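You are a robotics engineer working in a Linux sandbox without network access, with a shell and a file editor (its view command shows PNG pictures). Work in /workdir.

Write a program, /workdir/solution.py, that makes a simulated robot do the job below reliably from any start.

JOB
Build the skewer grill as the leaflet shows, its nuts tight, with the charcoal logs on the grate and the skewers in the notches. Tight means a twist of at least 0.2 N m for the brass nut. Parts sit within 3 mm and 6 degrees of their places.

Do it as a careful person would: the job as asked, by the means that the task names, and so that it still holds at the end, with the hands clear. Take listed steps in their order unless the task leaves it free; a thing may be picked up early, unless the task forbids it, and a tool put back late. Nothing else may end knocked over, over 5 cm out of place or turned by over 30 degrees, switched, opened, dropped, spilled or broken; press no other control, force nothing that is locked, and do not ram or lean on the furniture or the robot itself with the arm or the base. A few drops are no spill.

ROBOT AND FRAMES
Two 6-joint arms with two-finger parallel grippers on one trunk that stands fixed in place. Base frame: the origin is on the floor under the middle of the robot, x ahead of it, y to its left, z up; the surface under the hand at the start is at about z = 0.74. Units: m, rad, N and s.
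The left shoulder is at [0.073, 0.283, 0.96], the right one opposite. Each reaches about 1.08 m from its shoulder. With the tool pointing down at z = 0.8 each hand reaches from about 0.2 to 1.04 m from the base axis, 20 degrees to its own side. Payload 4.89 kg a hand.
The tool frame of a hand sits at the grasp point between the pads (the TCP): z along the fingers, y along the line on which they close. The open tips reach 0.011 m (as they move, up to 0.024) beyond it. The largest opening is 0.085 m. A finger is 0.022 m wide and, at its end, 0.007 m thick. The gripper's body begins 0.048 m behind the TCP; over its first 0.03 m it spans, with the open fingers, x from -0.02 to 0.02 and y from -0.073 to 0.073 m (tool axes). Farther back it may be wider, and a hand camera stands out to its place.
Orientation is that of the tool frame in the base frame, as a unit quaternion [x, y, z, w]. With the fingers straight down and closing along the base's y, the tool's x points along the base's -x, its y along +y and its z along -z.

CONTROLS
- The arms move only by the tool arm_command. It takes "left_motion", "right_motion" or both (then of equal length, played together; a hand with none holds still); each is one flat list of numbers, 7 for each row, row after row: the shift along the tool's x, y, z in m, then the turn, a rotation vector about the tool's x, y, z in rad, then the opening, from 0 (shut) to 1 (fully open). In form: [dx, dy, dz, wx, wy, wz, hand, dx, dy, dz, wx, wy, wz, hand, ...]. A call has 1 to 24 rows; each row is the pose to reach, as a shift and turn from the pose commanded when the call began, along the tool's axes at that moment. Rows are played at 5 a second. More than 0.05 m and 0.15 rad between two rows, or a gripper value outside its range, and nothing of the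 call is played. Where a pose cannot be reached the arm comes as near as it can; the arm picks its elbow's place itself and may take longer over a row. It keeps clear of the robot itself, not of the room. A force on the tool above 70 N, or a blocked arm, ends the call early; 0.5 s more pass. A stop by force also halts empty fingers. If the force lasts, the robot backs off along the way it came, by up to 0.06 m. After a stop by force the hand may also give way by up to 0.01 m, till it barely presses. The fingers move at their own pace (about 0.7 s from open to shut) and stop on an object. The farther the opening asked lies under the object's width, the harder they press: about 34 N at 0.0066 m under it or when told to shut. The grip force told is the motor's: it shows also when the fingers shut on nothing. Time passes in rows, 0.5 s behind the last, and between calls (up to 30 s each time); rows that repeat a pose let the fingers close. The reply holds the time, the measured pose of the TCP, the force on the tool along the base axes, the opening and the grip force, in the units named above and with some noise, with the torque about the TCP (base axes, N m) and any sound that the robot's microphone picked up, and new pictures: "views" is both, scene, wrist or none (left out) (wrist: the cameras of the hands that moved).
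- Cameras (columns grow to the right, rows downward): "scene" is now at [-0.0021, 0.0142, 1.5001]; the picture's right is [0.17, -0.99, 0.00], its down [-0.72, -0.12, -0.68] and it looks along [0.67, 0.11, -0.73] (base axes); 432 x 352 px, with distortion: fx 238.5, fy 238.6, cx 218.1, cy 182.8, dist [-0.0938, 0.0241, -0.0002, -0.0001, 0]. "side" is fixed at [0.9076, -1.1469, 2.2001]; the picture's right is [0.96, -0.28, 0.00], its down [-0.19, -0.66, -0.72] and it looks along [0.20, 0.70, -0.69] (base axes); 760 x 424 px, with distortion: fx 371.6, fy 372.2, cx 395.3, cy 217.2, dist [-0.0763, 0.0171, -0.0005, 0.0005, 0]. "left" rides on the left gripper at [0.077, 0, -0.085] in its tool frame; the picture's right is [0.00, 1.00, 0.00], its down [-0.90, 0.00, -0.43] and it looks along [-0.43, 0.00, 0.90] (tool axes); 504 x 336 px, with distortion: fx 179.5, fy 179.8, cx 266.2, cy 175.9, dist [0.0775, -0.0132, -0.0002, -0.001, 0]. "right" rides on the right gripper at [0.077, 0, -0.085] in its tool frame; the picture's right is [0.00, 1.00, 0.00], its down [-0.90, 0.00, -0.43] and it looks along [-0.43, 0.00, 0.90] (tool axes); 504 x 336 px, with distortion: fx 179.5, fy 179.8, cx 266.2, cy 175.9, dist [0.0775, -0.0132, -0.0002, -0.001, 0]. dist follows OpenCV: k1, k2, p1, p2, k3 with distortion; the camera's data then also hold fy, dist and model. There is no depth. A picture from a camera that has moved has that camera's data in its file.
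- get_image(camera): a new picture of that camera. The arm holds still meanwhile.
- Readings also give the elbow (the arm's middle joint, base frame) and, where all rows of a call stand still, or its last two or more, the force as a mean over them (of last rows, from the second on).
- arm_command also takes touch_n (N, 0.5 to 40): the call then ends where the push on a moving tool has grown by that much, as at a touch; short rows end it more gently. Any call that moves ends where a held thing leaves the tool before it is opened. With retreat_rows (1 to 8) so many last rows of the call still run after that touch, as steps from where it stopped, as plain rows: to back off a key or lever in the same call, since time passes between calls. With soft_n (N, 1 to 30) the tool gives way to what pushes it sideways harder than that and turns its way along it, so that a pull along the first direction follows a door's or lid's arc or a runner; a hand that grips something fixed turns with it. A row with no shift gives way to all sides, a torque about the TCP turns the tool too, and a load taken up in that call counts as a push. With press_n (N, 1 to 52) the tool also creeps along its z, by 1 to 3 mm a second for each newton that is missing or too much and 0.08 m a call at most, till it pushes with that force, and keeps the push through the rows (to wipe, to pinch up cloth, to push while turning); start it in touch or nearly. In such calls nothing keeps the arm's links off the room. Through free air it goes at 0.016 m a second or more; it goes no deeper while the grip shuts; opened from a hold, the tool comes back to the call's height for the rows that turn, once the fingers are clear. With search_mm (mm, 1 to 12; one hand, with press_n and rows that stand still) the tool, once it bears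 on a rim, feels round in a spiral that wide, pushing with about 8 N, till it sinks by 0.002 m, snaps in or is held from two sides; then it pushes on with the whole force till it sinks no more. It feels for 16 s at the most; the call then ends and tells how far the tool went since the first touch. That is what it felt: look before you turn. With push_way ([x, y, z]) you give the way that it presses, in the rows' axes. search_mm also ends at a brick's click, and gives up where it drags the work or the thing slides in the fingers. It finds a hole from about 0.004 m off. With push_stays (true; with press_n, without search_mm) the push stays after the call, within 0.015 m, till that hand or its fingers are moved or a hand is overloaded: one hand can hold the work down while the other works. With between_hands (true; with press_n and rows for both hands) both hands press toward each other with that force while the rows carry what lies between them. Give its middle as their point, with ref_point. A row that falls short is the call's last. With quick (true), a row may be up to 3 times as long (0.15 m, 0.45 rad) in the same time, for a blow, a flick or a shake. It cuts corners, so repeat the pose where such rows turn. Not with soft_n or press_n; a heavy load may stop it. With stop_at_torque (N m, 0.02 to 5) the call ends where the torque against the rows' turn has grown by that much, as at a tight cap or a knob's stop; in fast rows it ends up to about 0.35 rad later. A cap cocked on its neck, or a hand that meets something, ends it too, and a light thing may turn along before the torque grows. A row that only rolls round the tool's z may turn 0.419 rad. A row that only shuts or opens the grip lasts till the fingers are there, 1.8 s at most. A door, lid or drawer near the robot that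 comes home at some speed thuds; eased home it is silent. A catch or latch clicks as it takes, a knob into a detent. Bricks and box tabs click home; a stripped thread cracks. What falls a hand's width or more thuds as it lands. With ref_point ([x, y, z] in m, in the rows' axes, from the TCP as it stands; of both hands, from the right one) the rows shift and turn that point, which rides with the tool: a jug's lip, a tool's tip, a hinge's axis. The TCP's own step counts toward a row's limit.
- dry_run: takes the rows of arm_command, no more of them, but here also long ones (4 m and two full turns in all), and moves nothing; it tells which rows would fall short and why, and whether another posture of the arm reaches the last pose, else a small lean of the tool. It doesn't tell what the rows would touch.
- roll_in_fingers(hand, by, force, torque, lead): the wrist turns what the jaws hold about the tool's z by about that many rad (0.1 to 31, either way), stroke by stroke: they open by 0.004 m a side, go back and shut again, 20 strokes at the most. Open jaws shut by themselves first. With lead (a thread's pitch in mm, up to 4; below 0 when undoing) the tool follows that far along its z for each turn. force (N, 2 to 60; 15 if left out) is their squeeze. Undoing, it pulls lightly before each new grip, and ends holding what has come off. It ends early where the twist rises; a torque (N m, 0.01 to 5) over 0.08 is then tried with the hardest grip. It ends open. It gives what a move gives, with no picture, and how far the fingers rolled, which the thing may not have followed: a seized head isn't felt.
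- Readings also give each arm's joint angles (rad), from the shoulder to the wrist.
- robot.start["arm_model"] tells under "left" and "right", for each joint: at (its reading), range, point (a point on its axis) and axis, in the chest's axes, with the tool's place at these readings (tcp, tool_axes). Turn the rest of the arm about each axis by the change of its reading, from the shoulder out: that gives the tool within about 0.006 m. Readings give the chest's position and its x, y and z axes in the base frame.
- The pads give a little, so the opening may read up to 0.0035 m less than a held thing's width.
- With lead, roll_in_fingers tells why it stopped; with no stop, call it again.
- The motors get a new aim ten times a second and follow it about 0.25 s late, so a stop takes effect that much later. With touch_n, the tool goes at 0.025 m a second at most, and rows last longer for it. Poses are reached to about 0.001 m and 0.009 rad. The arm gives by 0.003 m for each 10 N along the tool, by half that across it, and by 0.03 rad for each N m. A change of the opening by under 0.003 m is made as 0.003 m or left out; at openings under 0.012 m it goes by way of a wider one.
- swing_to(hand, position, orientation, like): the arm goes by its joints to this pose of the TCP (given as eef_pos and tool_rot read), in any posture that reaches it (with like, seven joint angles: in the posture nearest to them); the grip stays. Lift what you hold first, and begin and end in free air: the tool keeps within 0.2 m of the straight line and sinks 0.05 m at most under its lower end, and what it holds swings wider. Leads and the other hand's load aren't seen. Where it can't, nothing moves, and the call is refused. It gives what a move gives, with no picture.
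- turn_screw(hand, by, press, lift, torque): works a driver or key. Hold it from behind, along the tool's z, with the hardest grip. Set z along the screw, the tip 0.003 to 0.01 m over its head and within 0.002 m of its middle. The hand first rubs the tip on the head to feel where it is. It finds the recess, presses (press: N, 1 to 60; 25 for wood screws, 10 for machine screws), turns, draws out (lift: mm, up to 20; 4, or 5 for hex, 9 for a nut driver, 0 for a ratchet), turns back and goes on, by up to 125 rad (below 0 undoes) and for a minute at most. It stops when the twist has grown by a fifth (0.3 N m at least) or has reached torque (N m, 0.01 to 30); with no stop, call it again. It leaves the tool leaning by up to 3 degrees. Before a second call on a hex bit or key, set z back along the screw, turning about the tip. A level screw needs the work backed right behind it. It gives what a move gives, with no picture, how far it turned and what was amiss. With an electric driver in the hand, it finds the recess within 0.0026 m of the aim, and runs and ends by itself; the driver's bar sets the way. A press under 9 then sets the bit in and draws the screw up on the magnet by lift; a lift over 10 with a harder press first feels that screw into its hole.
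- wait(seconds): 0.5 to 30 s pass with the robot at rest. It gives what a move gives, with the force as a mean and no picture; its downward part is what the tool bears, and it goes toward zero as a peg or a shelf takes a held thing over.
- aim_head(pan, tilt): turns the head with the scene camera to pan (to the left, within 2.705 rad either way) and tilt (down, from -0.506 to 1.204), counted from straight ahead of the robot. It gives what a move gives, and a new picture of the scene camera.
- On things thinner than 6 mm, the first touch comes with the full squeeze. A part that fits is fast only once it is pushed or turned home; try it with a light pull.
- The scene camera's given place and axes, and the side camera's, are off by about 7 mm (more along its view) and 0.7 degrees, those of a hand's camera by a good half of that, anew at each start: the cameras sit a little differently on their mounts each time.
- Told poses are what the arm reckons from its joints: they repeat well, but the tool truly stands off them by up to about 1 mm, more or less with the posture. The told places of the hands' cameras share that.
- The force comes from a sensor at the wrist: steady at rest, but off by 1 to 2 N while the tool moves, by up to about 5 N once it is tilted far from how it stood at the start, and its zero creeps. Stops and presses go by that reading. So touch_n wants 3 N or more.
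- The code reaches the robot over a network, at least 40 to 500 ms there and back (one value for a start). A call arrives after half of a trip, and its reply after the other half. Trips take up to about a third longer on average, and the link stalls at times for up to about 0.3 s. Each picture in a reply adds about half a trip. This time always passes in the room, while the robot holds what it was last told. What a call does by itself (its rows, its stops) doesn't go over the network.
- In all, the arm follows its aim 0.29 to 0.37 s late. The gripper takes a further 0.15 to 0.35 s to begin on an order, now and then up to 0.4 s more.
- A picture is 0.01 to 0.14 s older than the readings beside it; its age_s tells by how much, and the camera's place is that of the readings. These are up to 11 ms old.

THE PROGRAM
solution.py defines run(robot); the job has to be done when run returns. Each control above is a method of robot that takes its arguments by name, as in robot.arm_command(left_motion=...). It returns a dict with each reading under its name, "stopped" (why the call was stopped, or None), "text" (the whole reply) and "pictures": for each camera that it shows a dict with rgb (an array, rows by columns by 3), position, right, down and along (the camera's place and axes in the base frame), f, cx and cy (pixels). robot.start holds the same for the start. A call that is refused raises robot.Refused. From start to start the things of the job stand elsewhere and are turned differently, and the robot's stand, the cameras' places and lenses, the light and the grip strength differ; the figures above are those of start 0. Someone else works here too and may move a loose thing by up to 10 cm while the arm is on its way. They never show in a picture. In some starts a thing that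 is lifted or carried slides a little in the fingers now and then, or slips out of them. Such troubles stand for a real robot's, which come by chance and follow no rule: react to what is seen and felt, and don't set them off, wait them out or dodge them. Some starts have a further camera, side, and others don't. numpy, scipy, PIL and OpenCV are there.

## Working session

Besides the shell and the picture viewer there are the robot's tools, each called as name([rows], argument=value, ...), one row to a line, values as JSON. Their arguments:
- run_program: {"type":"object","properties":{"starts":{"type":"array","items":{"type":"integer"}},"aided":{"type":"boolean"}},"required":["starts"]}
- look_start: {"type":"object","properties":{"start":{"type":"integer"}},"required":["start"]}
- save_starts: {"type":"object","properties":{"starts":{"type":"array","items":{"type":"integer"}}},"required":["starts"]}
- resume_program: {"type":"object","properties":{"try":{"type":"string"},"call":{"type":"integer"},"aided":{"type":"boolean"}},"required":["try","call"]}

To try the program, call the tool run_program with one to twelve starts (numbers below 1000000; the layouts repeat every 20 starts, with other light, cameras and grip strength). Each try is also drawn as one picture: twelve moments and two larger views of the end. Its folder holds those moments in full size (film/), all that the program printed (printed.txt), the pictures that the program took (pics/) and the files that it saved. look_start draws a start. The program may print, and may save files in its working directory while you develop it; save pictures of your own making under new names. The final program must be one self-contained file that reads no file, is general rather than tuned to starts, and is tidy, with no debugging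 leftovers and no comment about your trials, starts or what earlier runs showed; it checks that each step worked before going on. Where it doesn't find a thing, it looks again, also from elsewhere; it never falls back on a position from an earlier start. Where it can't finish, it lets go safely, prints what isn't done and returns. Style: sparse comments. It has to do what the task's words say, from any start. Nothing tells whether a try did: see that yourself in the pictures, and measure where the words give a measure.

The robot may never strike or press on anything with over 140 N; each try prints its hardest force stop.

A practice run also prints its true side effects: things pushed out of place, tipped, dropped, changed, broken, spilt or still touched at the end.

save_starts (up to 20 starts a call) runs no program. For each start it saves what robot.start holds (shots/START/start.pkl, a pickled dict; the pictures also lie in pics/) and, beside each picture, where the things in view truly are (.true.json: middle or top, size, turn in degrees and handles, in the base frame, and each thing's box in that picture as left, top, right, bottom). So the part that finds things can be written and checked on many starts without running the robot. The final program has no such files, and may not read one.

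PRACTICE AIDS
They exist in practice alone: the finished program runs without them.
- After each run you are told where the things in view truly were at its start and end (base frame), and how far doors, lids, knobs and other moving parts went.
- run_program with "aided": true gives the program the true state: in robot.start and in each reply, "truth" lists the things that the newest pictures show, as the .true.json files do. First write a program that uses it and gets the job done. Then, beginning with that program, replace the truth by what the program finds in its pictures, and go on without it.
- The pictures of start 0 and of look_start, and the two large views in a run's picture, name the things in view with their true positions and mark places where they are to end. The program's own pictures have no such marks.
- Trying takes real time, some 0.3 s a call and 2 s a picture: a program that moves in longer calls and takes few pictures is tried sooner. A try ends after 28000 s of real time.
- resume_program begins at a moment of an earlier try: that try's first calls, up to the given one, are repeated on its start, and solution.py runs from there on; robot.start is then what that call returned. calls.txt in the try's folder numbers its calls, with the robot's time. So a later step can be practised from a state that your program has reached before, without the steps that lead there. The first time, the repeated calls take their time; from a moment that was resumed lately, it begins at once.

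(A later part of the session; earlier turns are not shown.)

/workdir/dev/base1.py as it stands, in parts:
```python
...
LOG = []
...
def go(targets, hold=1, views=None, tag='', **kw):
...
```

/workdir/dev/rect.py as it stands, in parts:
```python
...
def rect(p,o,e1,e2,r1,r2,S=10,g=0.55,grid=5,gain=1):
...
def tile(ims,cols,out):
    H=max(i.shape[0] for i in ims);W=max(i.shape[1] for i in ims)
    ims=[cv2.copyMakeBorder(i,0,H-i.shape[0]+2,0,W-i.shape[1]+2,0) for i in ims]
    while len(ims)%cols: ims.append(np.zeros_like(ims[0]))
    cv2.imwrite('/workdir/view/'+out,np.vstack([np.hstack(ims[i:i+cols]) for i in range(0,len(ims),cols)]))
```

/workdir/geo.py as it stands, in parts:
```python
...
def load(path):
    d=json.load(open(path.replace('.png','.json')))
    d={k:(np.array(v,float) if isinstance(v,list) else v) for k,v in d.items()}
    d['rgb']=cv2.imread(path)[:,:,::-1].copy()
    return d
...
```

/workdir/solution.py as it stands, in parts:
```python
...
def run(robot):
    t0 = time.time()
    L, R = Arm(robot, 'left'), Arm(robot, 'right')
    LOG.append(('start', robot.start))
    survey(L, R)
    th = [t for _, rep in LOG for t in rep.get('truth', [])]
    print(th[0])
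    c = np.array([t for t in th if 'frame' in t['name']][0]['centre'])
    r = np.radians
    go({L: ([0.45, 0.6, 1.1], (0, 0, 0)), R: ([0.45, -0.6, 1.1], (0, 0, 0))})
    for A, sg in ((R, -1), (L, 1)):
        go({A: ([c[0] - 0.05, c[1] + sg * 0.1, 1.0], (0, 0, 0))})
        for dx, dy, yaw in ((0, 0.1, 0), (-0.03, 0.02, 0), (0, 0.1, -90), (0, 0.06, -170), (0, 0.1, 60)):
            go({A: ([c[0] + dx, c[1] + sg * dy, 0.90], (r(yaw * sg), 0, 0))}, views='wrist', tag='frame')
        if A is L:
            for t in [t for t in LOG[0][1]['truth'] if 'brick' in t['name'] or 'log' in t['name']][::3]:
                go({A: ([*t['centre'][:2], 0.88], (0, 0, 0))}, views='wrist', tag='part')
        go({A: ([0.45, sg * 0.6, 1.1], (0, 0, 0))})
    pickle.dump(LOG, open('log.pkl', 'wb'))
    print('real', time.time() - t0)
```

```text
right survey t 11.9 err [ 0.2  0.2 -0.4] [-0.8 -1.8 -1. ] None
left survey t 14.3 err [ 0.   0.1 -0.7] [ 1.1 -1.8  0.3] None
right survey t 14.3 err [-0.5  0.2  0. ] [1.2 1.2 1.9] None
left survey t 17.6 err [ 0.3 -0.1  0.1] [ 0.1 -1.6  1.9] None
right survey t 17.6 err [-0.1  0.5  0.3] [-0.8  4.6  2. ] None
left survey t 21.4 err [ 0.4 -0.1  0.2] [ 0.9  2.4 -3.1] None
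right survey t 21.4 err [-0.2 -0.1  0.2] [ 4.6 -2.  -1.2] None
left survey t 24.6 err [ 0.  -0.2  0. ] [-3.9 -0.6 -0.7] None
right survey t 24.6 err [ 0.1  0.3 -0.2] [ 0.3 -2.6 -2. ] None
{'name': 'skewer grill frame', 'centre': [0.663, 0.044, 0.793], 'size': [0.295, 0.141, 0.106], 'yaw': -91.0, 'tilt': 0, 'foot_top_z': [0.74, 0.846]}
left  t 27.4 err [ 0.  -0.4 -0.1] [2. 0. 4.] None
right  t 27.4 err [-0.9  0.1 -0.1] [-2. -2. -2.] None
right  t 31.1 err [-0.4  0.6  0. ] [ 0.  0. -2.] None
right frame t 32.7 err [-0.6  0.4 -0.2] [ 0. -2. -2.] None
right frame t 34.0 err [-0.3  0.3  0.2] [0. 0. 0.] None
right frame t 37.4 err [ 0.3 -0.2  0. ] [ 1.4  4.2 -2.8] None
right frame t 40.6 err [-0.7 -0.1  0.5] [-4.   0.3 -1.7] None
right frame t 48.4 err [-0.2 -0.2 -0.3] [ 1.   1.7 -0. ] None
right  t 52.3 err [-0.5  0.7 -0.2] [0. 2. 0.] None
left  t 55.4 err [ 0.  -0.4 -0.4] [ 2. -4.  4.] None
left frame t 56.9 err [-0.1 -0.1 -0.3] [ 2. -4.  4.] None
left frame t 58.3 err [-0.7 -0.2 -0.3] [ 2. -2.  4.] None
left frame t 61.7 err [ 0.  -0.1 -0.2] [-4.2  1.4 -2.8] None
left frame t 64.9 err [ 0.   0.5 -0.1] [-2.  -0.2  1.7] None
left frame t 72.6 err [ 0.1 -0.3 -0.5] [0.7 2.7 0. ] None
left part t 75.4 err [-0.2  0.5  0.3] [-2. -2. -2.] None
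left part t 77.4 err [ 0.4 -0.2 -0.3] [ 0. -4. -2.] None
left part t 79.2 err [ 0.   0.1 -0.1] [ 0. -2. -2.] None
left  t 81.5 err [-0.2  0.  -0.4] [ 0. -2. -2.] None
real 93.94100141525269

start 8: the program ran to its end; ended at 89 s after 29 calls; force stops 0; side effects: none; picture: runs/005_start8/film.png
truly, at the start (base frame, m): skewer grill frame middle [0.671, 0.151, 0.793], turned 169.0 degrees; long firebrick middle [0.423, 0.395, 0.77], turned 85.0 degrees; long firebrick middle [0.531, 0.351, 0.77], turned 106.0 degrees; long firebrick middle [0.595, 0.343, 0.77], turned -87.0 degrees; long firebrick middle [0.718, 0.328, 0.77], turned -27.0 degrees; short firebrick middle [0.512, 0.484, 0.77], turned 139.0 degrees; short firebrick middle [0.796, 0.437, 0.77], turned -121.0 degrees; fire grate middle [0.58, -0.12, 0.749], turned 0.0 degrees; charcoal log middle [0.59, 0.459, 0.754], turned 80.0 degrees; charcoal log middle [0.657, 0.506, 0.754], turned -31.0 degrees; charcoal log middle [0.705, 0.423, 0.754], turned -62.0 degrees; notched rail middle [0.434, 0.073, 0.751], turned -96.0 degrees; notched rail middle [0.489, 0.09, 0.751], turned -90.0 degrees; chicken skewer middle [0.608, -0.247, 0.759], turned -124.0 degrees; chicken skewer middle [0.579, -0.29, 0.759], turned -122.0 degrees; chicken skewer middle [0.551, -0.332, 0.759], turned -125.0 degrees
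truly, at the end (base frame, m): skewer grill frame middle [0.671, 0.151, 0.793], turned 169.0 degrees; long firebrick middle [0.423, 0.395, 0.77], turned 85.0 degrees; long firebrick middle [0.531, 0.351, 0.77], turned 106.0 degrees; long firebrick middle [0.595, 0.343, 0.77], turned -87.0 degrees; long firebrick middle [0.718, 0.328, 0.77], turned -27.0 degrees; short firebrick middle [0.512, 0.484, 0.77], turned 139.0 degrees; short firebrick middle [0.796, 0.437, 0.77], turned -121.0 degrees; fire grate middle [0.58, -0.12, 0.749], turned 0.0 degrees; charcoal log middle [0.59, 0.459, 0.754], turned 80.0 degrees; charcoal log middle [0.657, 0.506, 0.754], turned -31.0 degrees; charcoal log middle [0.705, 0.423, 0.754], turned -62.0 degrees; notched rail middle [0.434, 0.073, 0.751], turned -96.0 degrees; notched rail middle [0.489, 0.09, 0.751], turned -90.0 degrees; chicken skewer middle [0.608, -0.247, 0.759], turned -124.0 degrees; chicken skewer middle [0.579, -0.29, 0.759], turned -122.0 degrees; chicken skewer middle [0.551, -0.332, 0.759], turned -125.0 degrees
left  t 1.4 err [-0.2  0.  -0.1] [ 2.  0. -2.] None
right  t 1.4 err [-0.3  0.1  0.8] [0. 2. 0.] None
left survey t 4.3 err [-0.4 -0.7  0. ] [ 2.  0. -2.] None
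right survey t 4.3 err [-0.3 -0.3  0.5] [ 0.  0. -2.] None
left survey t 6.8 err [-0.4  0.2 -0.1] [ 2.  0. -2.] None
right survey t 6.8 err [-0.5  0.4  0.5] [0. 0. 0.] None
left survey t 9.5 err [-0.4  0.7 -0.1] [ 1.2 -3.8  2.6] None
right survey t 9.5 err [-0.5  0.5  0.8] [ 0.7  2.5 -0.1] None
left survey t 13.4 err [-0.4  0.4 -0.2] [-1.8  0.8 -1. ] None
right survey t 13.4 err [-0.2  0.7  0.1] [ 3.5  2.8 -1. ] None
left survey t 16.1 err [-0.3  0.  -0.4] [ 0.3  2.7 -1.1] None
right survey t 16.1 err [-0.5  0.1  0.3] [ 1.3 -1.6 -0.9] None
left survey t 19.7 err [-0.1  0.1 -0.2] [ 2.6  3.8 -4.2] None
right survey t 19.7 err [-0.2  0.5  0.4] [ 2.5  1.9 -2.2] None
left survey t 23.8 err [0.4 0.  0.5] [-2.3 -0.  -1.9] None
right survey t 23.8 err [-0.4  0.3  0.7] [2.  3.8 1.4] None
left survey t 27.3 err [-0.4  0.2 -0.3] [-2.  -4.9 -0.3] None
right survey t 27.3 err [-0.5  0.3  0.2] [-1.6 -0.6 -2.3] None
{'name': 'skewer grill frame', 'centre': [0.671, 0.151, 0.793], 'size': [0.295, 0.141, 0.106], 'yaw': 169.0, 'tilt': 0, 'foot_top_z': [0.74, 0.846]}
left  t 30.4 err [ 0.  -0.3 -0.3] [0. 4. 2.] None
right  t 30.4 err [-0.5  0.5  0.5] [4. 0. 0.] None
right  t 34.7 err [-0.1  0.6 -0.1] [ 0. -2.  0.] None
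right frame t 36.3 err [-0.2  0.   0.2] [2. 0. 0.] None
right frame t 38.1 err [-0.3  0.6 -0.3] [2. 0. 0.] None
right frame t 41.6 err [-0.1  0.7  0.7] [ 2.8  2.8 -2.8] None
right frame t 45.0 err [0.  0.1 0.3] [ 4.3  3.6 -1.7] None
right frame t 53.2 err [-0.1  0.2  0.2] [ 1.   1.7 -2.8] None
right  t 57.6 err [-0.1  0.5  0.7] [ 2.  2. -2.] None
left  t 60.6 err [ 0.2 -0.6 -0.4] [0. 0. 2.] None
left frame t 62.2 err [-0.3  0.1 -0.3] [-2.  0.  2.] None
left frame t 63.8 err [-0.6 -0.4 -0.4] [0. 2. 2.] None
left frame t 67.4 err [-0.2 -0.4 -0.2] [-4.2  1.4  1.4] None
left frame t 70.8 err [ 0.  -0.5  0.4] [-2.2  1.8  1.7] None
left frame t 78.8 err [ 0.4  0.4 -0.4] [-2.5 -3.7  0. ] None
left part t 81.7 err [-0.3 -0.4 -0.3] [0. 2. 0.] None
left part t 84.2 err [-0.4 -0.6 -0.3] [2. 0. 2.] None
left part t 86.4 err [-0.6  0.  -0.2] [0. 2. 2.] None
left  t 89.0 err [-0.4 -0.2  0.1] [0. 0. 2.] None
real 91.10851168632507

start 9: the program ran to its end; ended at 87 s after 29 calls; force stops 0; side effects: none; picture: runs/005_start9/film.png
truly, at the start (base frame, m): skewer grill frame middle [0.819, 0.077, 0.793], turned 95.0 degrees; long firebrick middle [0.564, 0.362, 0.77], turned 94.0 degrees; long firebrick middle [0.623, 0.484, 0.77], turned -89.0 degrees; long firebrick middle [0.87, 0.346, 0.77], turned -76.0 degrees; long firebrick middle [0.771, 0.348, 0.77], turned -78.0 degrees; short firebrick middle [0.508, 0.348, 0.77], turned 76.0 degrees; short firebrick middle [0.686, 0.579, 0.77], turned 76.0 degrees; fire grate middle [0.691, -0.135, 0.749], turned -2.0 degrees; charcoal log middle [0.671, 0.474, 0.754], turned 81.0 degrees; charcoal log middle [0.625, 0.369, 0.754], turned -11.0 degrees; charcoal log middle [0.899, 0.476, 0.754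], turned -46.0 degrees; notched rail middle [0.532, 0.114, 0.751], turned -84.0 degrees; notched rail middle [0.599, 0.085, 0.751], turned -92.0 degrees; chicken skewer middle [0.77, -0.248, 0.759], turned -82.0 degrees; chicken skewer middle [0.777, -0.298, 0.759], turned -80.0 degrees; chicken skewer middle [0.785, -0.349, 0.759], turned -83.0 degrees
truly, at the end (base frame, m): skewer grill frame middle [0.819, 0.077, 0.793], turned 95.0 degrees; long firebrick middle [0.564, 0.362, 0.77], turned 94.0 degrees; long firebrick middle [0.623, 0.484, 0.77], turned -89.0 degrees; long firebrick middle [0.87, 0.346, 0.77], turned -76.0 degrees; long firebrick middle [0.771, 0.348, 0.77], turned -78.0 degrees; short firebrick middle [0.508, 0.348, 0.77], turned 76.0 degrees; short firebrick middle [0.686, 0.579, 0.77], turned 76.0 degrees; fire grate middle [0.691, -0.135, 0.749], turned -2.0 degrees; charcoal log middle [0.671, 0.474, 0.754], turned 81.0 degrees; charcoal log middle [0.625, 0.369, 0.754], turned -11.0 degrees; charcoal log middle [0.899, 0.476, 0.754], turned -46.0 degrees; notched rail middle [0.532, 0.114, 0.751], turned -84.0 degrees; notched rail middle [0.599, 0.085, 0.751], turned -92.0 degrees; chicken skewer middle [0.77, -0.248, 0.759], turned -82.0 degrees; chicken skewer middle [0.777, -0.298, 0.759], turned -80.0 degrees; chicken skewer middle [0.785, -0.349, 0.759], turned -83.0 degrees
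left  t 1.1 err [ 0.  -0.2  0.2] [0. 0. 0.] None
right  t 1.1 err [ 0.  -0.2  0.3] [ 2.  2. -2.] None
left survey t 3.7 err [-0.2  0.6  0.1] [2. 0. 0.] None
right survey t 3.7 err [-0.5 -0.3 -0.1] [ 2.  4. -2.] None
left survey t 5.8 err [-0.3  0.   0.2] [ 0. -2.  0.] None
right survey t 5.8 err [-0.1  0.   0. ] [ 2.  2. -2.] None
left survey t 8.4 err [-0.2  0.2  0.4] [-0.6 -4.7  2.5] None
right survey t 8.4 err [-0.1  0.2 -0.1] [ 1.9  0.7 -4.5] None
left survey t 12.2 err [ 0.   0.7 -0.2] [-0.8 -1.8  1.7] None
right survey t 12.2 err [-0.5  0.3 -0.3] [-0.8 -1.8 -1. ] None
left survey t 14.7 err [-0.5  0.2 -0.1] [ 3.2 -0.3 -3.5] None
right survey t 14.7 err [0.1 0.6 0.3] [ 1.9  1.2 -3.7] None
left survey t 18.0 err [-0.3 -0.4 -0.2] [-3.6  1.   0.3] None
right survey t 18.0 err [ 0.1  0.2 -0.3] [-2.  -1.3  0.1] None
left survey t 21.8 err [ 0.1 -0.2  0.4] [-1.2 -4.5 -3.3] None
right survey t 21.8 err [ 0.3 -0.1  0.1] [ 0.2 -3.1 -1.6] None
left survey t 25.1 err [ 0.4 -0.4  0.3] [-4.3 -0.6  1.3] None
right survey t 25.1 err [-0.3  0.1 -0.1] [-1.3 -0.6 -4.3] None
{'name': 'skewer grill frame', 'centre': [0.819, 0.077, 0.793], 'size': [0.295, 0.141, 0.106], 'yaw': 95.0, 'tilt': 0, 'foot_top_z': [0.74, 0.846]}
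left  t 28.0 err [-0.3  0.1 -0.4] [-4. -2. -2.] None
right  t 28.0 err [-0.5 -0.2 -0.3] [6. 2. 2.] None
right  t 32.9 err [ 0.7 -0.6  0.6] [ 4. -2.  0.] None
right frame t 35.4 err [ 0.3 -0.1  0.3] [ 4. -2.  0.] None
right frame t 36.9 err [-0.5 -0.1  0. ] [0. 0. 0.] None
right frame t 40.3 err [0.1 0.2 0.5] [ 1.4  4.2 -2.8] None
right frame t 43.5 err [-0.1 -0.1  0.4] [ 3.8 -2.3 -1.7] None
right frame t 51.3 err [-0.2 -0.1  0.5] [-1.7  1.  -0. ] None
right  t 55.6 err [-0.8  0.1  0. ] [-2. -2. -2.] None
left  t 59.8 err [-0.4 -0.4  1. ] [-4. -2. -2.] None
left frame t 62.3 err [-0.3 -0.3  0.2] [-4. -2. -2.] None
left frame t 63.7 err [-0.6 -0.7  0.6] [-2. -2. -2.] None
left frame t 67.2 err [-0.1 -0.1  0. ] [-2.8  2.8 -0. ] None
left frame t 70.4 err [-0.1 -0.5 -0.2] [-0.3  4.   1.7] None
left frame t 78.2 err [-0.2  0.4  0.3] [-1.   1.7  1.8] None
left part t 80.8 err [-0.2 -0.2  0.2] [2. 0. 0.] None
left part t 82.8 err [ 0.  -0.4  0.4] [2. 0. 0.] None
left part t 84.6 err [-0.2 -0.1  0.4] [0. 4. 0.] None
left  t 87.3 err [-0.4 -0.5 -0.2] [0. 4. 0.] None
real 87.41703486442566
```

```bash
cd /workdir
sed -i 's/^        print(s.side, tag.*$//' solution.py dev/base1.py; sed -i 's/^    print(th\[0\])$//' solution.py
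python3 - <<'E'
s=open('/workdir/solution.py').read()
s=s.replace("    pickle.dump(LOG","""    if abs(c[0] - 0.603) < 0.002:
        go({L: ([0.55, 0.12, 1.1], (0, 0, 0)), R: ([0.55, -0.16, 1.15], (r(90), r(65), 0))})
        for g, yaw in ((1, 90), (0.75, 90), (0.5, 90), (0.3, 90), (0.0, 90), (0.3, 0), (0.3, -90)):
            L.grip = g
            go({L: ([0.55, 0.12, 1.1], (r(yaw), 0, 0)), R: ([0.55, -0.02, 1.12], (r(90), r(65), 0))}, hold=6, views='wrist', tag='grip')
        L.grip = 1
        go({L: ([0.55, 0.3, 1.1], (0, 0, 0)), R: ([0.5, -0.4, 1.15], (0, 0, 0))})
        go({L: ([0.75, 0.12, 1.05], (0, r(30), 0))}, views='wrist', tag='leaf')
    pickle.dump(LOG""")
open('/workdir/solution.py','w').write(s)
E
```

```text
(no output)
```

run_program(starts=[10,11,12,13,14,15,16,17,18,19], aided=true)

```text
start 10: the program ran to its end; ended at 84 s after 29 calls; force stops 0; side effects: none; picture: runs/006_start10/film.png
truly, at the start (base frame, m): skewer grill frame middle [0.71, -0.06, 0.793], turned -90.0 degrees; long firebrick middle [0.52, 0.207, 0.77], turned -34.0 degrees; long firebrick middle [0.498, 0.371, 0.77], turned -90.0 degrees; long firebrick middle [0.693, 0.184, 0.77], turned -104.0 degrees; long firebrick middle [0.861, 0.279, 0.77], turned 150.0 degrees; short firebrick middle [0.638, 0.468, 0.77], turned -41.0 degrees; short firebrick middle [0.746, 0.396, 0.77], turned 15.0 degrees; fire grate middle [0.583, -0.26, 0.749], turned -4.0 degrees; charcoal log middle [0.567, 0.32, 0.754], turned 92.0 degrees; charcoal log middle [0.621, 0.346, 0.754], turned -43.0 degrees; charcoal log middle [0.689, 0.329, 0.754], turned -56.0 degrees; notched rail middle [0.48, -0.014, 0.751], turned -89.0 degrees; notched rail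 middle [0.539, -0.06, 0.751], turned -90.0 degrees; chicken skewer middle [0.751, -0.355, 0.759], turned -97.0 degrees; chicken skewer middle [0.745, -0.406, 0.759], turned -95.0 degrees; chicken skewer middle [0.739, -0.456, 0.759], turned -98.0 degrees
truly, at the end (base frame, m): skewer grill frame middle [0.71, -0.06, 0.793], turned -90.0 degrees; long firebrick middle [0.52, 0.207, 0.77], turned -34.0 degrees; long firebrick middle [0.498, 0.371, 0.77], turned -90.0 degrees; long firebrick middle [0.693, 0.184, 0.77], turned -104.0 degrees; long firebrick middle [0.861, 0.279, 0.77], turned 150.0 degrees; short firebrick middle [0.638, 0.468, 0.77], turned -41.0 degrees; short firebrick middle [0.746, 0.396, 0.77], turned 15.0 degrees; fire grate middle [0.583, -0.26, 0.749], turned -4.0 degrees; charcoal log middle [0.567, 0.32, 0.754], turned 92.0 degrees; charcoal log middle [0.621, 0.346, 0.754], turned -43.0 degrees; charcoal log middle [0.689, 0.329, 0.754], turned -56.0 degrees; notched rail middle [0.48, -0.014, 0.751], turned -89.0 degrees; notched rail middle [0.539, -0.06, 0.751], turned -90.0 degrees; chicken skewer middle [0.751, -0.355, 0.759], turned -97.0 degrees; chicken skewer middle [0.745, -0.406, 0.759], turned -95.0 degrees; chicken skewer middle [0.739, -0.456, 0.759], turned -98.0 degrees
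real 80.8399133682251

start 11: the program ran to its end; ended at 86 s after 29 calls; force stops 0; side effects: none; picture: runs/006_start11/film.png
truly, at the start (base frame, m): skewer grill frame middle [0.729, -0.007, 0.793], turned -95.0 degrees; long firebrick middle [0.544, 0.232, 0.77], turned -96.0 degrees; long firebrick middle [0.513, 0.377, 0.77], turned 102.0 degrees; long firebrick middle [0.646, 0.178, 0.77], turned 7.0 degrees; long firebrick middle [0.756, 0.247, 0.77], turned -33.0 degrees; short firebrick middle [1.007, 0.274, 0.77], turned 166.0 degrees; short firebrick middle [0.581, 0.418, 0.77], turned -120.0 degrees; fire grate middle [0.787, -0.214, 0.749], turned -2.0 degrees; charcoal log middle [0.685, 0.366, 0.754], turned 126.0 degrees; charcoal log middle [0.863, 0.289, 0.754], turned -31.0 degrees; charcoal log middle [0.82, 0.388, 0.754], turned -50.0 degrees; notched rail middle [0.547, -0.035, 0.751], turned -89.0 degrees; notched rail middle [0.609, -0.011, 0.751], turned -90.0 degrees; chicken skewer middle [0.753, -0.332, 0.759], turned -86.0 degrees; chicken skewer middle [0.757, -0.383, 0.759], turned -84.0 degrees; chicken skewer middle [0.761, -0.434, 0.759], turned -87.0 degrees
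truly, at the end (base frame, m): skewer grill frame middle [0.729, -0.007, 0.793], turned -95.0 degrees; long firebrick middle [0.544, 0.232, 0.77], turned -96.0 degrees; long firebrick middle [0.513, 0.377, 0.77], turned 102.0 degrees; long firebrick middle [0.646, 0.178, 0.77], turned 7.0 degrees; long firebrick middle [0.756, 0.247, 0.77], turned -33.0 degrees; short firebrick middle [1.007, 0.274, 0.77], turned 166.0 degrees; short firebrick middle [0.581, 0.418, 0.77], turned -120.0 degrees; fire grate middle [0.787, -0.214, 0.749], turned -2.0 degrees; charcoal log middle [0.685, 0.366, 0.754], turned 126.0 degrees; charcoal log middle [0.863, 0.289, 0.754], turned -31.0 degrees; charcoal log middle [0.82, 0.388, 0.754], turned -50.0 degrees; notched rail middle [0.547, -0.035, 0.751], turned -89.0 degrees; notched rail middle [0.609, -0.011, 0.751], turned -90.0 degrees; chicken skewer middle [0.753, -0.332, 0.759], turned -86.0 degrees; chicken skewer middle [0.757, -0.383, 0.759], turned -84.0 degrees; chicken skewer middle [0.761, -0.434, 0.759], turned -87.0 degrees
real 74.20675444602966

start 12: the program ran to its end; ended at 92 s after 29 calls; force stops 0; side effects: none; picture: runs/006_start12/film.png
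truly, at the start (base frame, m): skewer grill frame middle [0.623, 0.09, 0.793], turned -101.0 degrees; long firebrick middle [0.6, 0.351, 0.77], turned 150.0 degrees; long firebrick middle [0.695, 0.348, 0.77], turned -75.0 degrees; long firebrick middle [0.83, 0.387, 0.77], turned -32.0 degrees; long firebrick middle [0.777, 0.548, 0.77], turned 23.0 degrees; short firebrick middle [0.505, 0.465, 0.77], turned -168.0 degrees; short firebrick middle [0.465, 0.55, 0.77], turned 122.0 degrees; fire grate middle [0.596, -0.12, 0.749], turned 0.0 degrees; charcoal log middle [0.59, 0.471, 0.754], turned 79.0 degrees; charcoal log middle [0.657, 0.502, 0.754], turned -41.0 degrees; charcoal log middle [0.714, 0.456, 0.754], turned -49.0 degrees; notched rail middle [0.445, 0.094, 0.751], turned -89.0 degrees; notched rail middle [0.492, 0.104, 0.751], turned -90.0 degrees; chicken skewer middle [0.611, -0.195, 0.759], turned -89.0 degrees; chicken skewer middle [0.612, -0.246, 0.759], turned -87.0 degrees; chicken skewer middle [0.614, -0.297, 0.759], turned -90.0 degrees
truly, at the end (base frame, m): skewer grill frame middle [0.623, 0.09, 0.793], turned -101.0 degrees; long firebrick middle [0.6, 0.351, 0.77], turned 150.0 degrees; long firebrick middle [0.695, 0.348, 0.77], turned -75.0 degrees; long firebrick middle [0.83, 0.387, 0.77], turned -32.0 degrees; long firebrick middle [0.777, 0.548, 0.77], turned 23.0 degrees; short firebrick middle [0.505, 0.465, 0.77], turned -168.0 degrees; short firebrick middle [0.465, 0.55, 0.77], turned 122.0 degrees; fire grate middle [0.596, -0.12, 0.749], turned 0.0 degrees; charcoal log middle [0.59, 0.471, 0.754], turned 79.0 degrees; charcoal log middle [0.657, 0.502, 0.754], turned -41.0 degrees; charcoal log middle [0.714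, 0.456, 0.754], turned -49.0 degrees; notched rail middle [0.445, 0.094, 0.751], turned -89.0 degrees; notched rail middle [0.492, 0.104, 0.751], turned -90.0 degrees; chicken skewer middle [0.611, -0.195, 0.759], turned -89.0 degrees; chicken skewer middle [0.612, -0.246, 0.759], turned -87.0 degrees; chicken skewer middle [0.614, -0.297, 0.759], turned -90.0 degrees
real 85.8193986415863

start 13: the program ran to its end; ended at 85 s after 29 calls; force stops 0; side effects: none; picture: runs/006_start13/film.png
truly, at the start (base frame, m): skewer grill frame middle [0.844, 0.085, 0.793], turned 94.0 degrees; long firebrick middle [0.656, 0.524, 0.77], turned -96.0 degrees; long firebrick middle [0.789, 0.552, 0.77], turned -162.0 degrees; long firebrick middle [0.594, 0.522, 0.77], turned -97.0 degrees; long firebrick middle [0.961, 0.395, 0.77], turned -135.0 degrees; short firebrick middle [0.817, 0.351, 0.77], turned 97.0 degrees; short firebrick middle [0.633, 0.383, 0.77], turned -17.0 degrees; fire grate middle [0.748, -0.135, 0.749], turned -2.0 degrees; charcoal log middle [0.742, 0.425, 0.754], turned 97.0 degrees; charcoal log middle [0.794, 0.443, 0.754], turned -48.0 degrees; charcoal log middle [0.901, 0.494, 0.754], turned -75.0 degrees; notched rail middle [0.576, 0.039, 0.751], turned 94.0 degrees; notched rail middle [0.652, 0.07, 0.751], turned -92.0 degrees; chicken skewer middle [0.717, -0.25, 0.759], turned -94.0 degrees; chicken skewer middle [0.714, -0.301, 0.759], turned -92.0 degrees; chicken skewer middle [0.711, -0.352, 0.759], turned -95.0 degrees
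truly, at the end (base frame, m): skewer grill frame middle [0.844, 0.085, 0.793], turned 94.0 degrees; long firebrick middle [0.656, 0.524, 0.77], turned -96.0 degrees; long firebrick middle [0.789, 0.552, 0.77], turned -162.0 degrees; long firebrick middle [0.594, 0.522, 0.77], turned -97.0 degrees; long firebrick middle [0.961, 0.395, 0.77], turned -135.0 degrees; short firebrick middle [0.817, 0.351, 0.77], turned 97.0 degrees; short firebrick middle [0.633, 0.383, 0.77], turned -17.0 degrees; fire grate middle [0.748, -0.135, 0.749], turned -2.0 degrees; charcoal log middle [0.742, 0.425, 0.754], turned 97.0 degrees; charcoal log middle [0.794, 0.443, 0.754], turned -48.0 degrees; charcoal log middle [0.901, 0.494, 0.754], turned -75.0 degrees; notched rail middle [0.576, 0.039, 0.751], turned 94.0 degrees; notched rail middle [0.652, 0.07, 0.751], turned -92.0 degrees; chicken skewer middle [0.717, -0.25, 0.759], turned -94.0 degrees; chicken skewer middle [0.714, -0.301, 0.759], turned -92.0 degrees; chicken skewer middle [0.711, -0.352, 0.759], turned -95.0 degrees
real 81.29285883903503

start 14: the program ran to its end; ended at 86 s after 29 calls; force stops 0; side effects: none; picture: runs/006_start14/film.png
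truly, at the start (base frame, m): skewer grill frame middle [0.81, 0.09, 0.793], turned -90.0 degrees; long firebrick middle [0.621, 0.341, 0.77], turned -67.0 degrees; long firebrick middle [0.773, 0.583, 0.77], turned -140.0 degrees; long firebrick middle [0.962, 0.445, 0.77], turned 63.0 degrees; long firebrick middle [0.819, 0.336, 0.77], turned 117.0 degrees; short firebrick middle [0.649, 0.529, 0.77], turned -41.0 degrees; short firebrick middle [0.733, 0.303, 0.77], turned -81.0 degrees; fire grate middle [0.804, -0.123, 0.749], turned 2.0 degrees; charcoal log middle [0.73, 0.432, 0.754], turned 75.0 degrees; charcoal log middle [0.787, 0.472, 0.754], turned -45.0 degrees; charcoal log middle [0.849, 0.482, 0.754], turned -88.0 degrees; notched rail middle [0.58, 0.055, 0.751], turned -88.0 degrees; notched rail middle [0.63, 0.09, 0.751], turned -91.0 degrees; chicken skewer middle [0.808, -0.2, 0.759], turned -88.0 degrees; chicken skewer middle [0.81, -0.251, 0.759], turned -87.0 degrees; chicken skewer middle [0.811, -0.302, 0.759], turned -90.0 degrees
truly, at the end (base frame, m): skewer grill frame middle [0.81, 0.09, 0.793], turned -90.0 degrees; long firebrick middle [0.621, 0.341, 0.77], turned -67.0 degrees; long firebrick middle [0.773, 0.583, 0.77], turned -140.0 degrees; long firebrick middle [0.962, 0.445, 0.77], turned 63.0 degrees; long firebrick middle [0.819, 0.336, 0.77], turned 117.0 degrees; short firebrick middle [0.649, 0.529, 0.77], turned -41.0 degrees; short firebrick middle [0.733, 0.303, 0.77], turned -81.0 degrees; fire grate middle [0.804, -0.123, 0.749], turned 2.0 degrees; charcoal log middle [0.73, 0.432, 0.754], turned 75.0 degrees; charcoal log middle [0.787, 0.472, 0.754], turned -45.0 degrees; charcoal log middle [0.849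, 0.482, 0.754], turned -88.0 degrees; notched rail middle [0.58, 0.055, 0.751], turned -88.0 degrees; notched rail middle [0.63, 0.09, 0.751], turned -91.0 degrees; chicken skewer middle [0.808, -0.2, 0.759], turned -88.0 degrees; chicken skewer middle [0.81, -0.251, 0.759], turned -87.0 degrees; chicken skewer middle [0.811, -0.302, 0.759], turned -90.0 degrees
real 94.18092346191406

start 15: the program ran to its end; ended at 83 s after 29 calls; force stops 0; side effects: none; picture: runs/006_start15/film.png
truly, at the start (base frame, m): skewer grill frame middle [0.619, 0.15, 0.793], turned -92.0 degrees; long firebrick middle [0.403, 0.415, 0.77], turned -78.0 degrees; long firebrick middle [0.622, 0.645, 0.77], turned 112.0 degrees; long firebrick middle [0.493, 0.399, 0.77], turned 34.0 degrees; long firebrick middle [0.72, 0.395, 0.77], turned 149.0 degrees; short firebrick middle [0.46, 0.545, 0.77], turned -173.0 degrees; short firebrick middle [0.346, 0.37, 0.77], turned 92.0 degrees; fire grate middle [0.647, -0.069, 0.749], turned 1.0 degrees; charcoal log middle [0.539, 0.528, 0.754], turned 92.0 degrees; charcoal log middle [0.604, 0.472, 0.754], turned -48.0 degrees; charcoal log middle [0.728, 0.488, 0.754], turned -78.0 degrees; notched rail middle [0.363, 0.156, 0.751], turned -91.0 degrees; notched rail middle [0.429, 0.151, 0.751], turned -90.0 degrees; chicken skewer middle [0.501, -0.162, 0.759], turned -99.0 degrees; chicken skewer middle [0.493, -0.212, 0.759], turned -97.0 degrees; chicken skewer middle [0.485, -0.262, 0.759], turned -101.0 degrees
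truly, at the end (base frame, m): skewer grill frame middle [0.619, 0.15, 0.793], turned -92.0 degrees; long firebrick middle [0.403, 0.415, 0.77], turned -78.0 degrees; long firebrick middle [0.622, 0.645, 0.77], turned 112.0 degrees; long firebrick middle [0.493, 0.399, 0.77], turned 34.0 degrees; long firebrick middle [0.72, 0.395, 0.77], turned 149.0 degrees; short firebrick middle [0.46, 0.545, 0.77], turned -173.0 degrees; short firebrick middle [0.346, 0.37, 0.77], turned 92.0 degrees; fire grate middle [0.647, -0.069, 0.749], turned 1.0 degrees; charcoal log middle [0.539, 0.528, 0.754], turned 92.0 degrees; charcoal log middle [0.604, 0.472, 0.754], turned -48.0 degrees; charcoal log middle [0.728, 0.488, 0.754], turned -78.0 degrees; notched rail middle [0.363, 0.156, 0.751], turned -91.0 degrees; notched rail middle [0.429, 0.151, 0.751], turned -90.0 degrees; chicken skewer middle [0.501, -0.162, 0.759], turned -99.0 degrees; chicken skewer middle [0.493, -0.212, 0.759], turned -97.0 degrees; chicken skewer middle [0.485, -0.262, 0.759], turned -101.0 degrees
real 88.99411487579346

start 16: the program ran to its end; ended at 99 s after 29 calls; force stops 0; side effects: none; picture: runs/006_start16/film.png
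truly, at the start (base frame, m): skewer grill frame middle [0.81, 0.09, 0.793], turned -90.0 degrees; long firebrick middle [0.667, 0.552, 0.77], turned 91.0 degrees; long firebrick middle [0.665, 0.383, 0.77], turned 77.0 degrees; long firebrick middle [0.942, 0.16, 0.77], turned 80.0 degrees; long firebrick middle [0.762, 0.392, 0.77], turned 173.0 degrees; short firebrick middle [0.582, 0.417, 0.77], turned -134.0 degrees; short firebrick middle [0.925, 0.357, 0.77], turned 163.0 degrees; fire grate middle [0.73, -0.12, 0.749], turned 0.0 degrees; charcoal log middle [0.741, 0.488, 0.754], turned 86.0 degrees; charcoal log middle [0.802, 0.492, 0.754], turned -34.0 degrees; charcoal log middle [0.886, 0.508, 0.754], turned -63.0 degrees; notched rail middle [0.583, 0.098, 0.751], turned -94.0 degrees; notched rail middle [0.639, 0.09, 0.751], turned -90.0 degrees; chicken skewer middle [0.823, -0.207, 0.759], turned -96.0 degrees; chicken skewer middle [0.817, -0.258, 0.759], turned -95.0 degrees; chicken skewer middle [0.812, -0.309, 0.759], turned -98.0 degrees
truly, at the end (base frame, m): skewer grill frame middle [0.81, 0.09, 0.793], turned -90.0 degrees; long firebrick middle [0.667, 0.552, 0.77], turned 91.0 degrees; long firebrick middle [0.665, 0.383, 0.77], turned 77.0 degrees; long firebrick middle [0.942, 0.16, 0.77], turned 80.0 degrees; long firebrick middle [0.762, 0.392, 0.77], turned 173.0 degrees; short firebrick middle [0.582, 0.417, 0.77], turned -134.0 degrees; short firebrick middle [0.925, 0.357, 0.77], turned 163.0 degrees; fire grate middle [0.73, -0.12, 0.749], turned 0.0 degrees; charcoal log middle [0.741, 0.488, 0.754], turned 86.0 degrees; charcoal log middle [0.802, 0.492, 0.754], turned -34.0 degrees; charcoal log middle [0.886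, 0.508, 0.754], turned -63.0 degrees; notched rail middle [0.583, 0.098, 0.751], turned -94.0 degrees; notched rail middle [0.639, 0.09, 0.751], turned -90.0 degrees; chicken skewer middle [0.823, -0.207, 0.759], turned -96.0 degrees; chicken skewer middle [0.817, -0.258, 0.759], turned -95.0 degrees; chicken skewer middle [0.812, -0.309, 0.759], turned -98.0 degrees
real 78.77648949623108

start 17: the program ran to its end; ended at 83 s after 29 calls; force stops 0; side effects: none; picture: runs/006_start17/film.png
truly, at the start (base frame, m): skewer grill frame middle [0.66, -0.06, 0.793], turned -90.0 degrees; long firebrick middle [0.54, 0.399, 0.77], turned -13.0 degrees; long firebrick middle [0.523, 0.167, 0.77], turned -91.0 degrees; long firebrick middle [0.476, 0.183, 0.77], turned 103.0 degrees; long firebrick middle [0.637, 0.193, 0.77], turned 108.0 degrees; short firebrick middle [0.528, 0.307, 0.77], turned -78.0 degrees; short firebrick middle [0.43, 0.342, 0.77], turned 90.0 degrees; fire grate middle [0.599, -0.28, 0.749], turned 1.0 degrees; charcoal log middle [0.596, 0.308, 0.754], turned 91.0 degrees; charcoal log middle [0.571, 0.194, 0.754], turned -33.0 degrees; charcoal log middle [0.669, 0.337, 0.754], turned -46.0 degrees; notched rail middle [0.428, -0.104, 0.751], turned -90.0 degrees; notched rail middle [0.471, -0.05, 0.751], turned -89.0 degrees; chicken skewer middle [0.597, -0.383, 0.759], turned -99.0 degrees; chicken skewer middle [0.589, -0.433, 0.759], turned -97.0 degrees; chicken skewer middle [0.581, -0.484, 0.759], turned -100.0 degrees
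truly, at the end (base frame, m): skewer grill frame middle [0.66, -0.06, 0.793], turned -90.0 degrees; long firebrick middle [0.54, 0.399, 0.77], turned -13.0 degrees; long firebrick middle [0.523, 0.167, 0.77], turned -91.0 degrees; long firebrick middle [0.476, 0.183, 0.77], turned 103.0 degrees; long firebrick middle [0.637, 0.193, 0.77], turned 108.0 degrees; short firebrick middle [0.528, 0.307, 0.77], turned -78.0 degrees; short firebrick middle [0.43, 0.342, 0.77], turned 90.0 degrees; fire grate middle [0.599, -0.28, 0.749], turned 1.0 degrees; charcoal log middle [0.596, 0.308, 0.754], turned 91.0 degrees; charcoal log middle [0.571, 0.194, 0.754], turned -33.0 degrees; charcoal log middle [0.669, 0.337, 0.754], turned -46.0 degrees; notched rail middle [0.428, -0.104, 0.751], turned -90.0 degrees; notched rail middle [0.471, -0.05, 0.751], turned -89.0 degrees; chicken skewer middle [0.597, -0.383, 0.759], turned -99.0 degrees; chicken skewer middle [0.589, -0.433, 0.759], turned -97.0 degrees; chicken skewer middle [0.581, -0.484, 0.759], turned -100.0 degrees
real 82.48507571220398

start 18: the program ran to its end; ended at 85 s after 29 calls; force stops 0; side effects: none; picture: runs/006_start18/film.png
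truly, at the start (base frame, m): skewer grill frame middle [0.692, 0.031, 0.793], turned -95.0 degrees; long firebrick middle [0.456, 0.387, 0.77], turned -90.0 degrees; long firebrick middle [0.529, 0.272, 0.77], turned 105.0 degrees; long firebrick middle [0.642, 0.301, 0.77], turned -98.0 degrees; long firebrick middle [0.732, 0.327, 0.77], turned 25.0 degrees; short firebrick middle [0.705, 0.571, 0.77], turned 30.0 degrees; short firebrick middle [0.517, 0.422, 0.77], turned 99.0 degrees; fire grate middle [0.625, -0.181, 0.749], turned -5.0 degrees; charcoal log middle [0.627, 0.433, 0.754], turned 114.0 degrees; charcoal log middle [0.692, 0.409, 0.754], turned -42.0 degrees; charcoal log middle [0.848, 0.445, 0.754], turned -55.0 degrees; notched rail middle [0.478, 0.023, 0.751], turned -83.0 degrees; notched rail middle [0.562, 0.029, 0.751], turned -94.0 degrees; chicken skewer middle [0.782, -0.324, 0.759], turned -125.0 degrees; chicken skewer middle [0.752, -0.366, 0.759], turned -124.0 degrees; chicken skewer middle [0.723, -0.407, 0.759], turned -127.0 degrees
truly, at the end (base frame, m): skewer grill frame middle [0.692, 0.031, 0.793], turned -95.0 degrees; long firebrick middle [0.456, 0.387, 0.77], turned -90.0 degrees; long firebrick middle [0.529, 0.272, 0.77], turned 105.0 degrees; long firebrick middle [0.642, 0.301, 0.77], turned -98.0 degrees; long firebrick middle [0.732, 0.327, 0.77], turned 25.0 degrees; short firebrick middle [0.705, 0.571, 0.77], turned 30.0 degrees; short firebrick middle [0.517, 0.422, 0.77], turned 99.0 degrees; fire grate middle [0.625, -0.181, 0.749], turned -5.0 degrees; charcoal log middle [0.627, 0.433, 0.754], turned 114.0 degrees; charcoal log middle [0.692, 0.409, 0.754], turned -42.0 degrees; charcoal log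 middle [0.848, 0.445, 0.754], turned -55.0 degrees; notched rail middle [0.478, 0.023, 0.751], turned -83.0 degrees; notched rail middle [0.562, 0.029, 0.751], turned -94.0 degrees; chicken skewer middle [0.782, -0.324, 0.759], turned -125.0 degrees; chicken skewer middle [0.752, -0.366, 0.759], turned -124.0 degrees; chicken skewer middle [0.723, -0.407, 0.759], turned -127.0 degrees
real 89.72215342521667

start 19: the program ran to its end; ended at 114 s after 39 calls; force stops 0; side effects: none; picture: runs/006_start19/film.png
truly, at the start (base frame, m): skewer grill frame middle [0.603, 0.032, 0.793], turned -88.0 degrees; long firebrick middle [0.589, 0.316, 0.77], turned 45.0 degrees; long firebrick middle [0.411, 0.226, 0.77], turned -11.0 degrees; long firebrick middle [0.832, 0.324, 0.77], turned 72.0 degrees; long firebrick middle [0.743, 0.221, 0.77], turned -81.0 degrees; short firebrick middle [0.506, 0.527, 0.77], turned -173.0 degrees; short firebrick middle [0.446, 0.405, 0.77], turned 130.0 degrees; fire grate middle [0.512, -0.179, 0.749], turned 7.0 degrees; charcoal log middle [0.529, 0.432, 0.754], turned 93.0 degrees; charcoal log middle [0.694, 0.332, 0.754], turned -38.0 degrees; charcoal log middle [0.646, 0.445, 0.754], turned -30.0 degrees; notched rail middle [0.365, -0.067, 0.751], turned 91.0 degrees; notched rail middle [0.44, 0.041, 0.751], turned -93.0 degrees; chicken skewer middle [0.582, -0.298, 0.759], turned -106.0 degrees; chicken skewer middle [0.568, -0.347, 0.759], turned -104.0 degrees; chicken skewer middle [0.553, -0.396, 0.759], turned -108.0 degrees
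truly, at the end (base frame, m): skewer grill frame middle [0.603, 0.032, 0.793], turned -88.0 degrees; long firebrick middle [0.589, 0.316, 0.77], turned 45.0 degrees; long firebrick middle [0.411, 0.226, 0.77], turned -11.0 degrees; long firebrick middle [0.832, 0.324, 0.77], turned 72.0 degrees; long firebrick middle [0.743, 0.221, 0.77], turned -81.0 degrees; short firebrick middle [0.506, 0.527, 0.77], turned -173.0 degrees; short firebrick middle [0.446, 0.405, 0.77], turned 130.0 degrees; fire grate middle [0.512, -0.179, 0.749], turned 7.0 degrees; charcoal log middle [0.529, 0.432, 0.754], turned 93.0 degrees; charcoal log middle [0.694, 0.332, 0.754], turned -38.0 degrees; charcoal log middle [0.646, 0.445, 0.754], turned -30.0 degrees; notched rail middle [0.365, -0.067, 0.751], turned 91.0 degrees; notched rail middle [0.44, 0.041, 0.751], turned -93.0 degrees; chicken skewer middle [0.582, -0.298, 0.759], turned -106.0 degrees; chicken skewer middle [0.568, -0.347, 0.759], turned -104.0 degrees; chicken skewer middle [0.553, -0.396, 0.759], turned -108.0 degrees
real 120.28218579292297
```

```bash
cd /workdir/dev
python3 - <<'E'
from rect import *
L_=pickle.load(open('../runs/006_start19/log.pkl','rb'))
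G=[r for t,r in L_ if t=='grip']
ims=[]
for r in G:
    p=r['pictures']['right']; o=np.array(r['left_eef_pos'])
    print(r['left_opening'])
    ims.append(rect(p,o,[1,0,0],[0,0,-1],(-115,115),(-150,35),S=2.6,g=0.5,grid=10))
p=[r for t,r in L_ if t=='leaf'][0]['pictures']['left']
ims.append(cv2.resize(p['rgb'][::-1,::-1,::-1][0:250,90:400],None,fx=1.92,fy=1.92,interpolation=cv2.INTER_CUBIC))
tile(ims,3,'a.png')
E
```

```text
0.0851
0.0644
0.0423
0.0252
0.0
0.026
0.026
```

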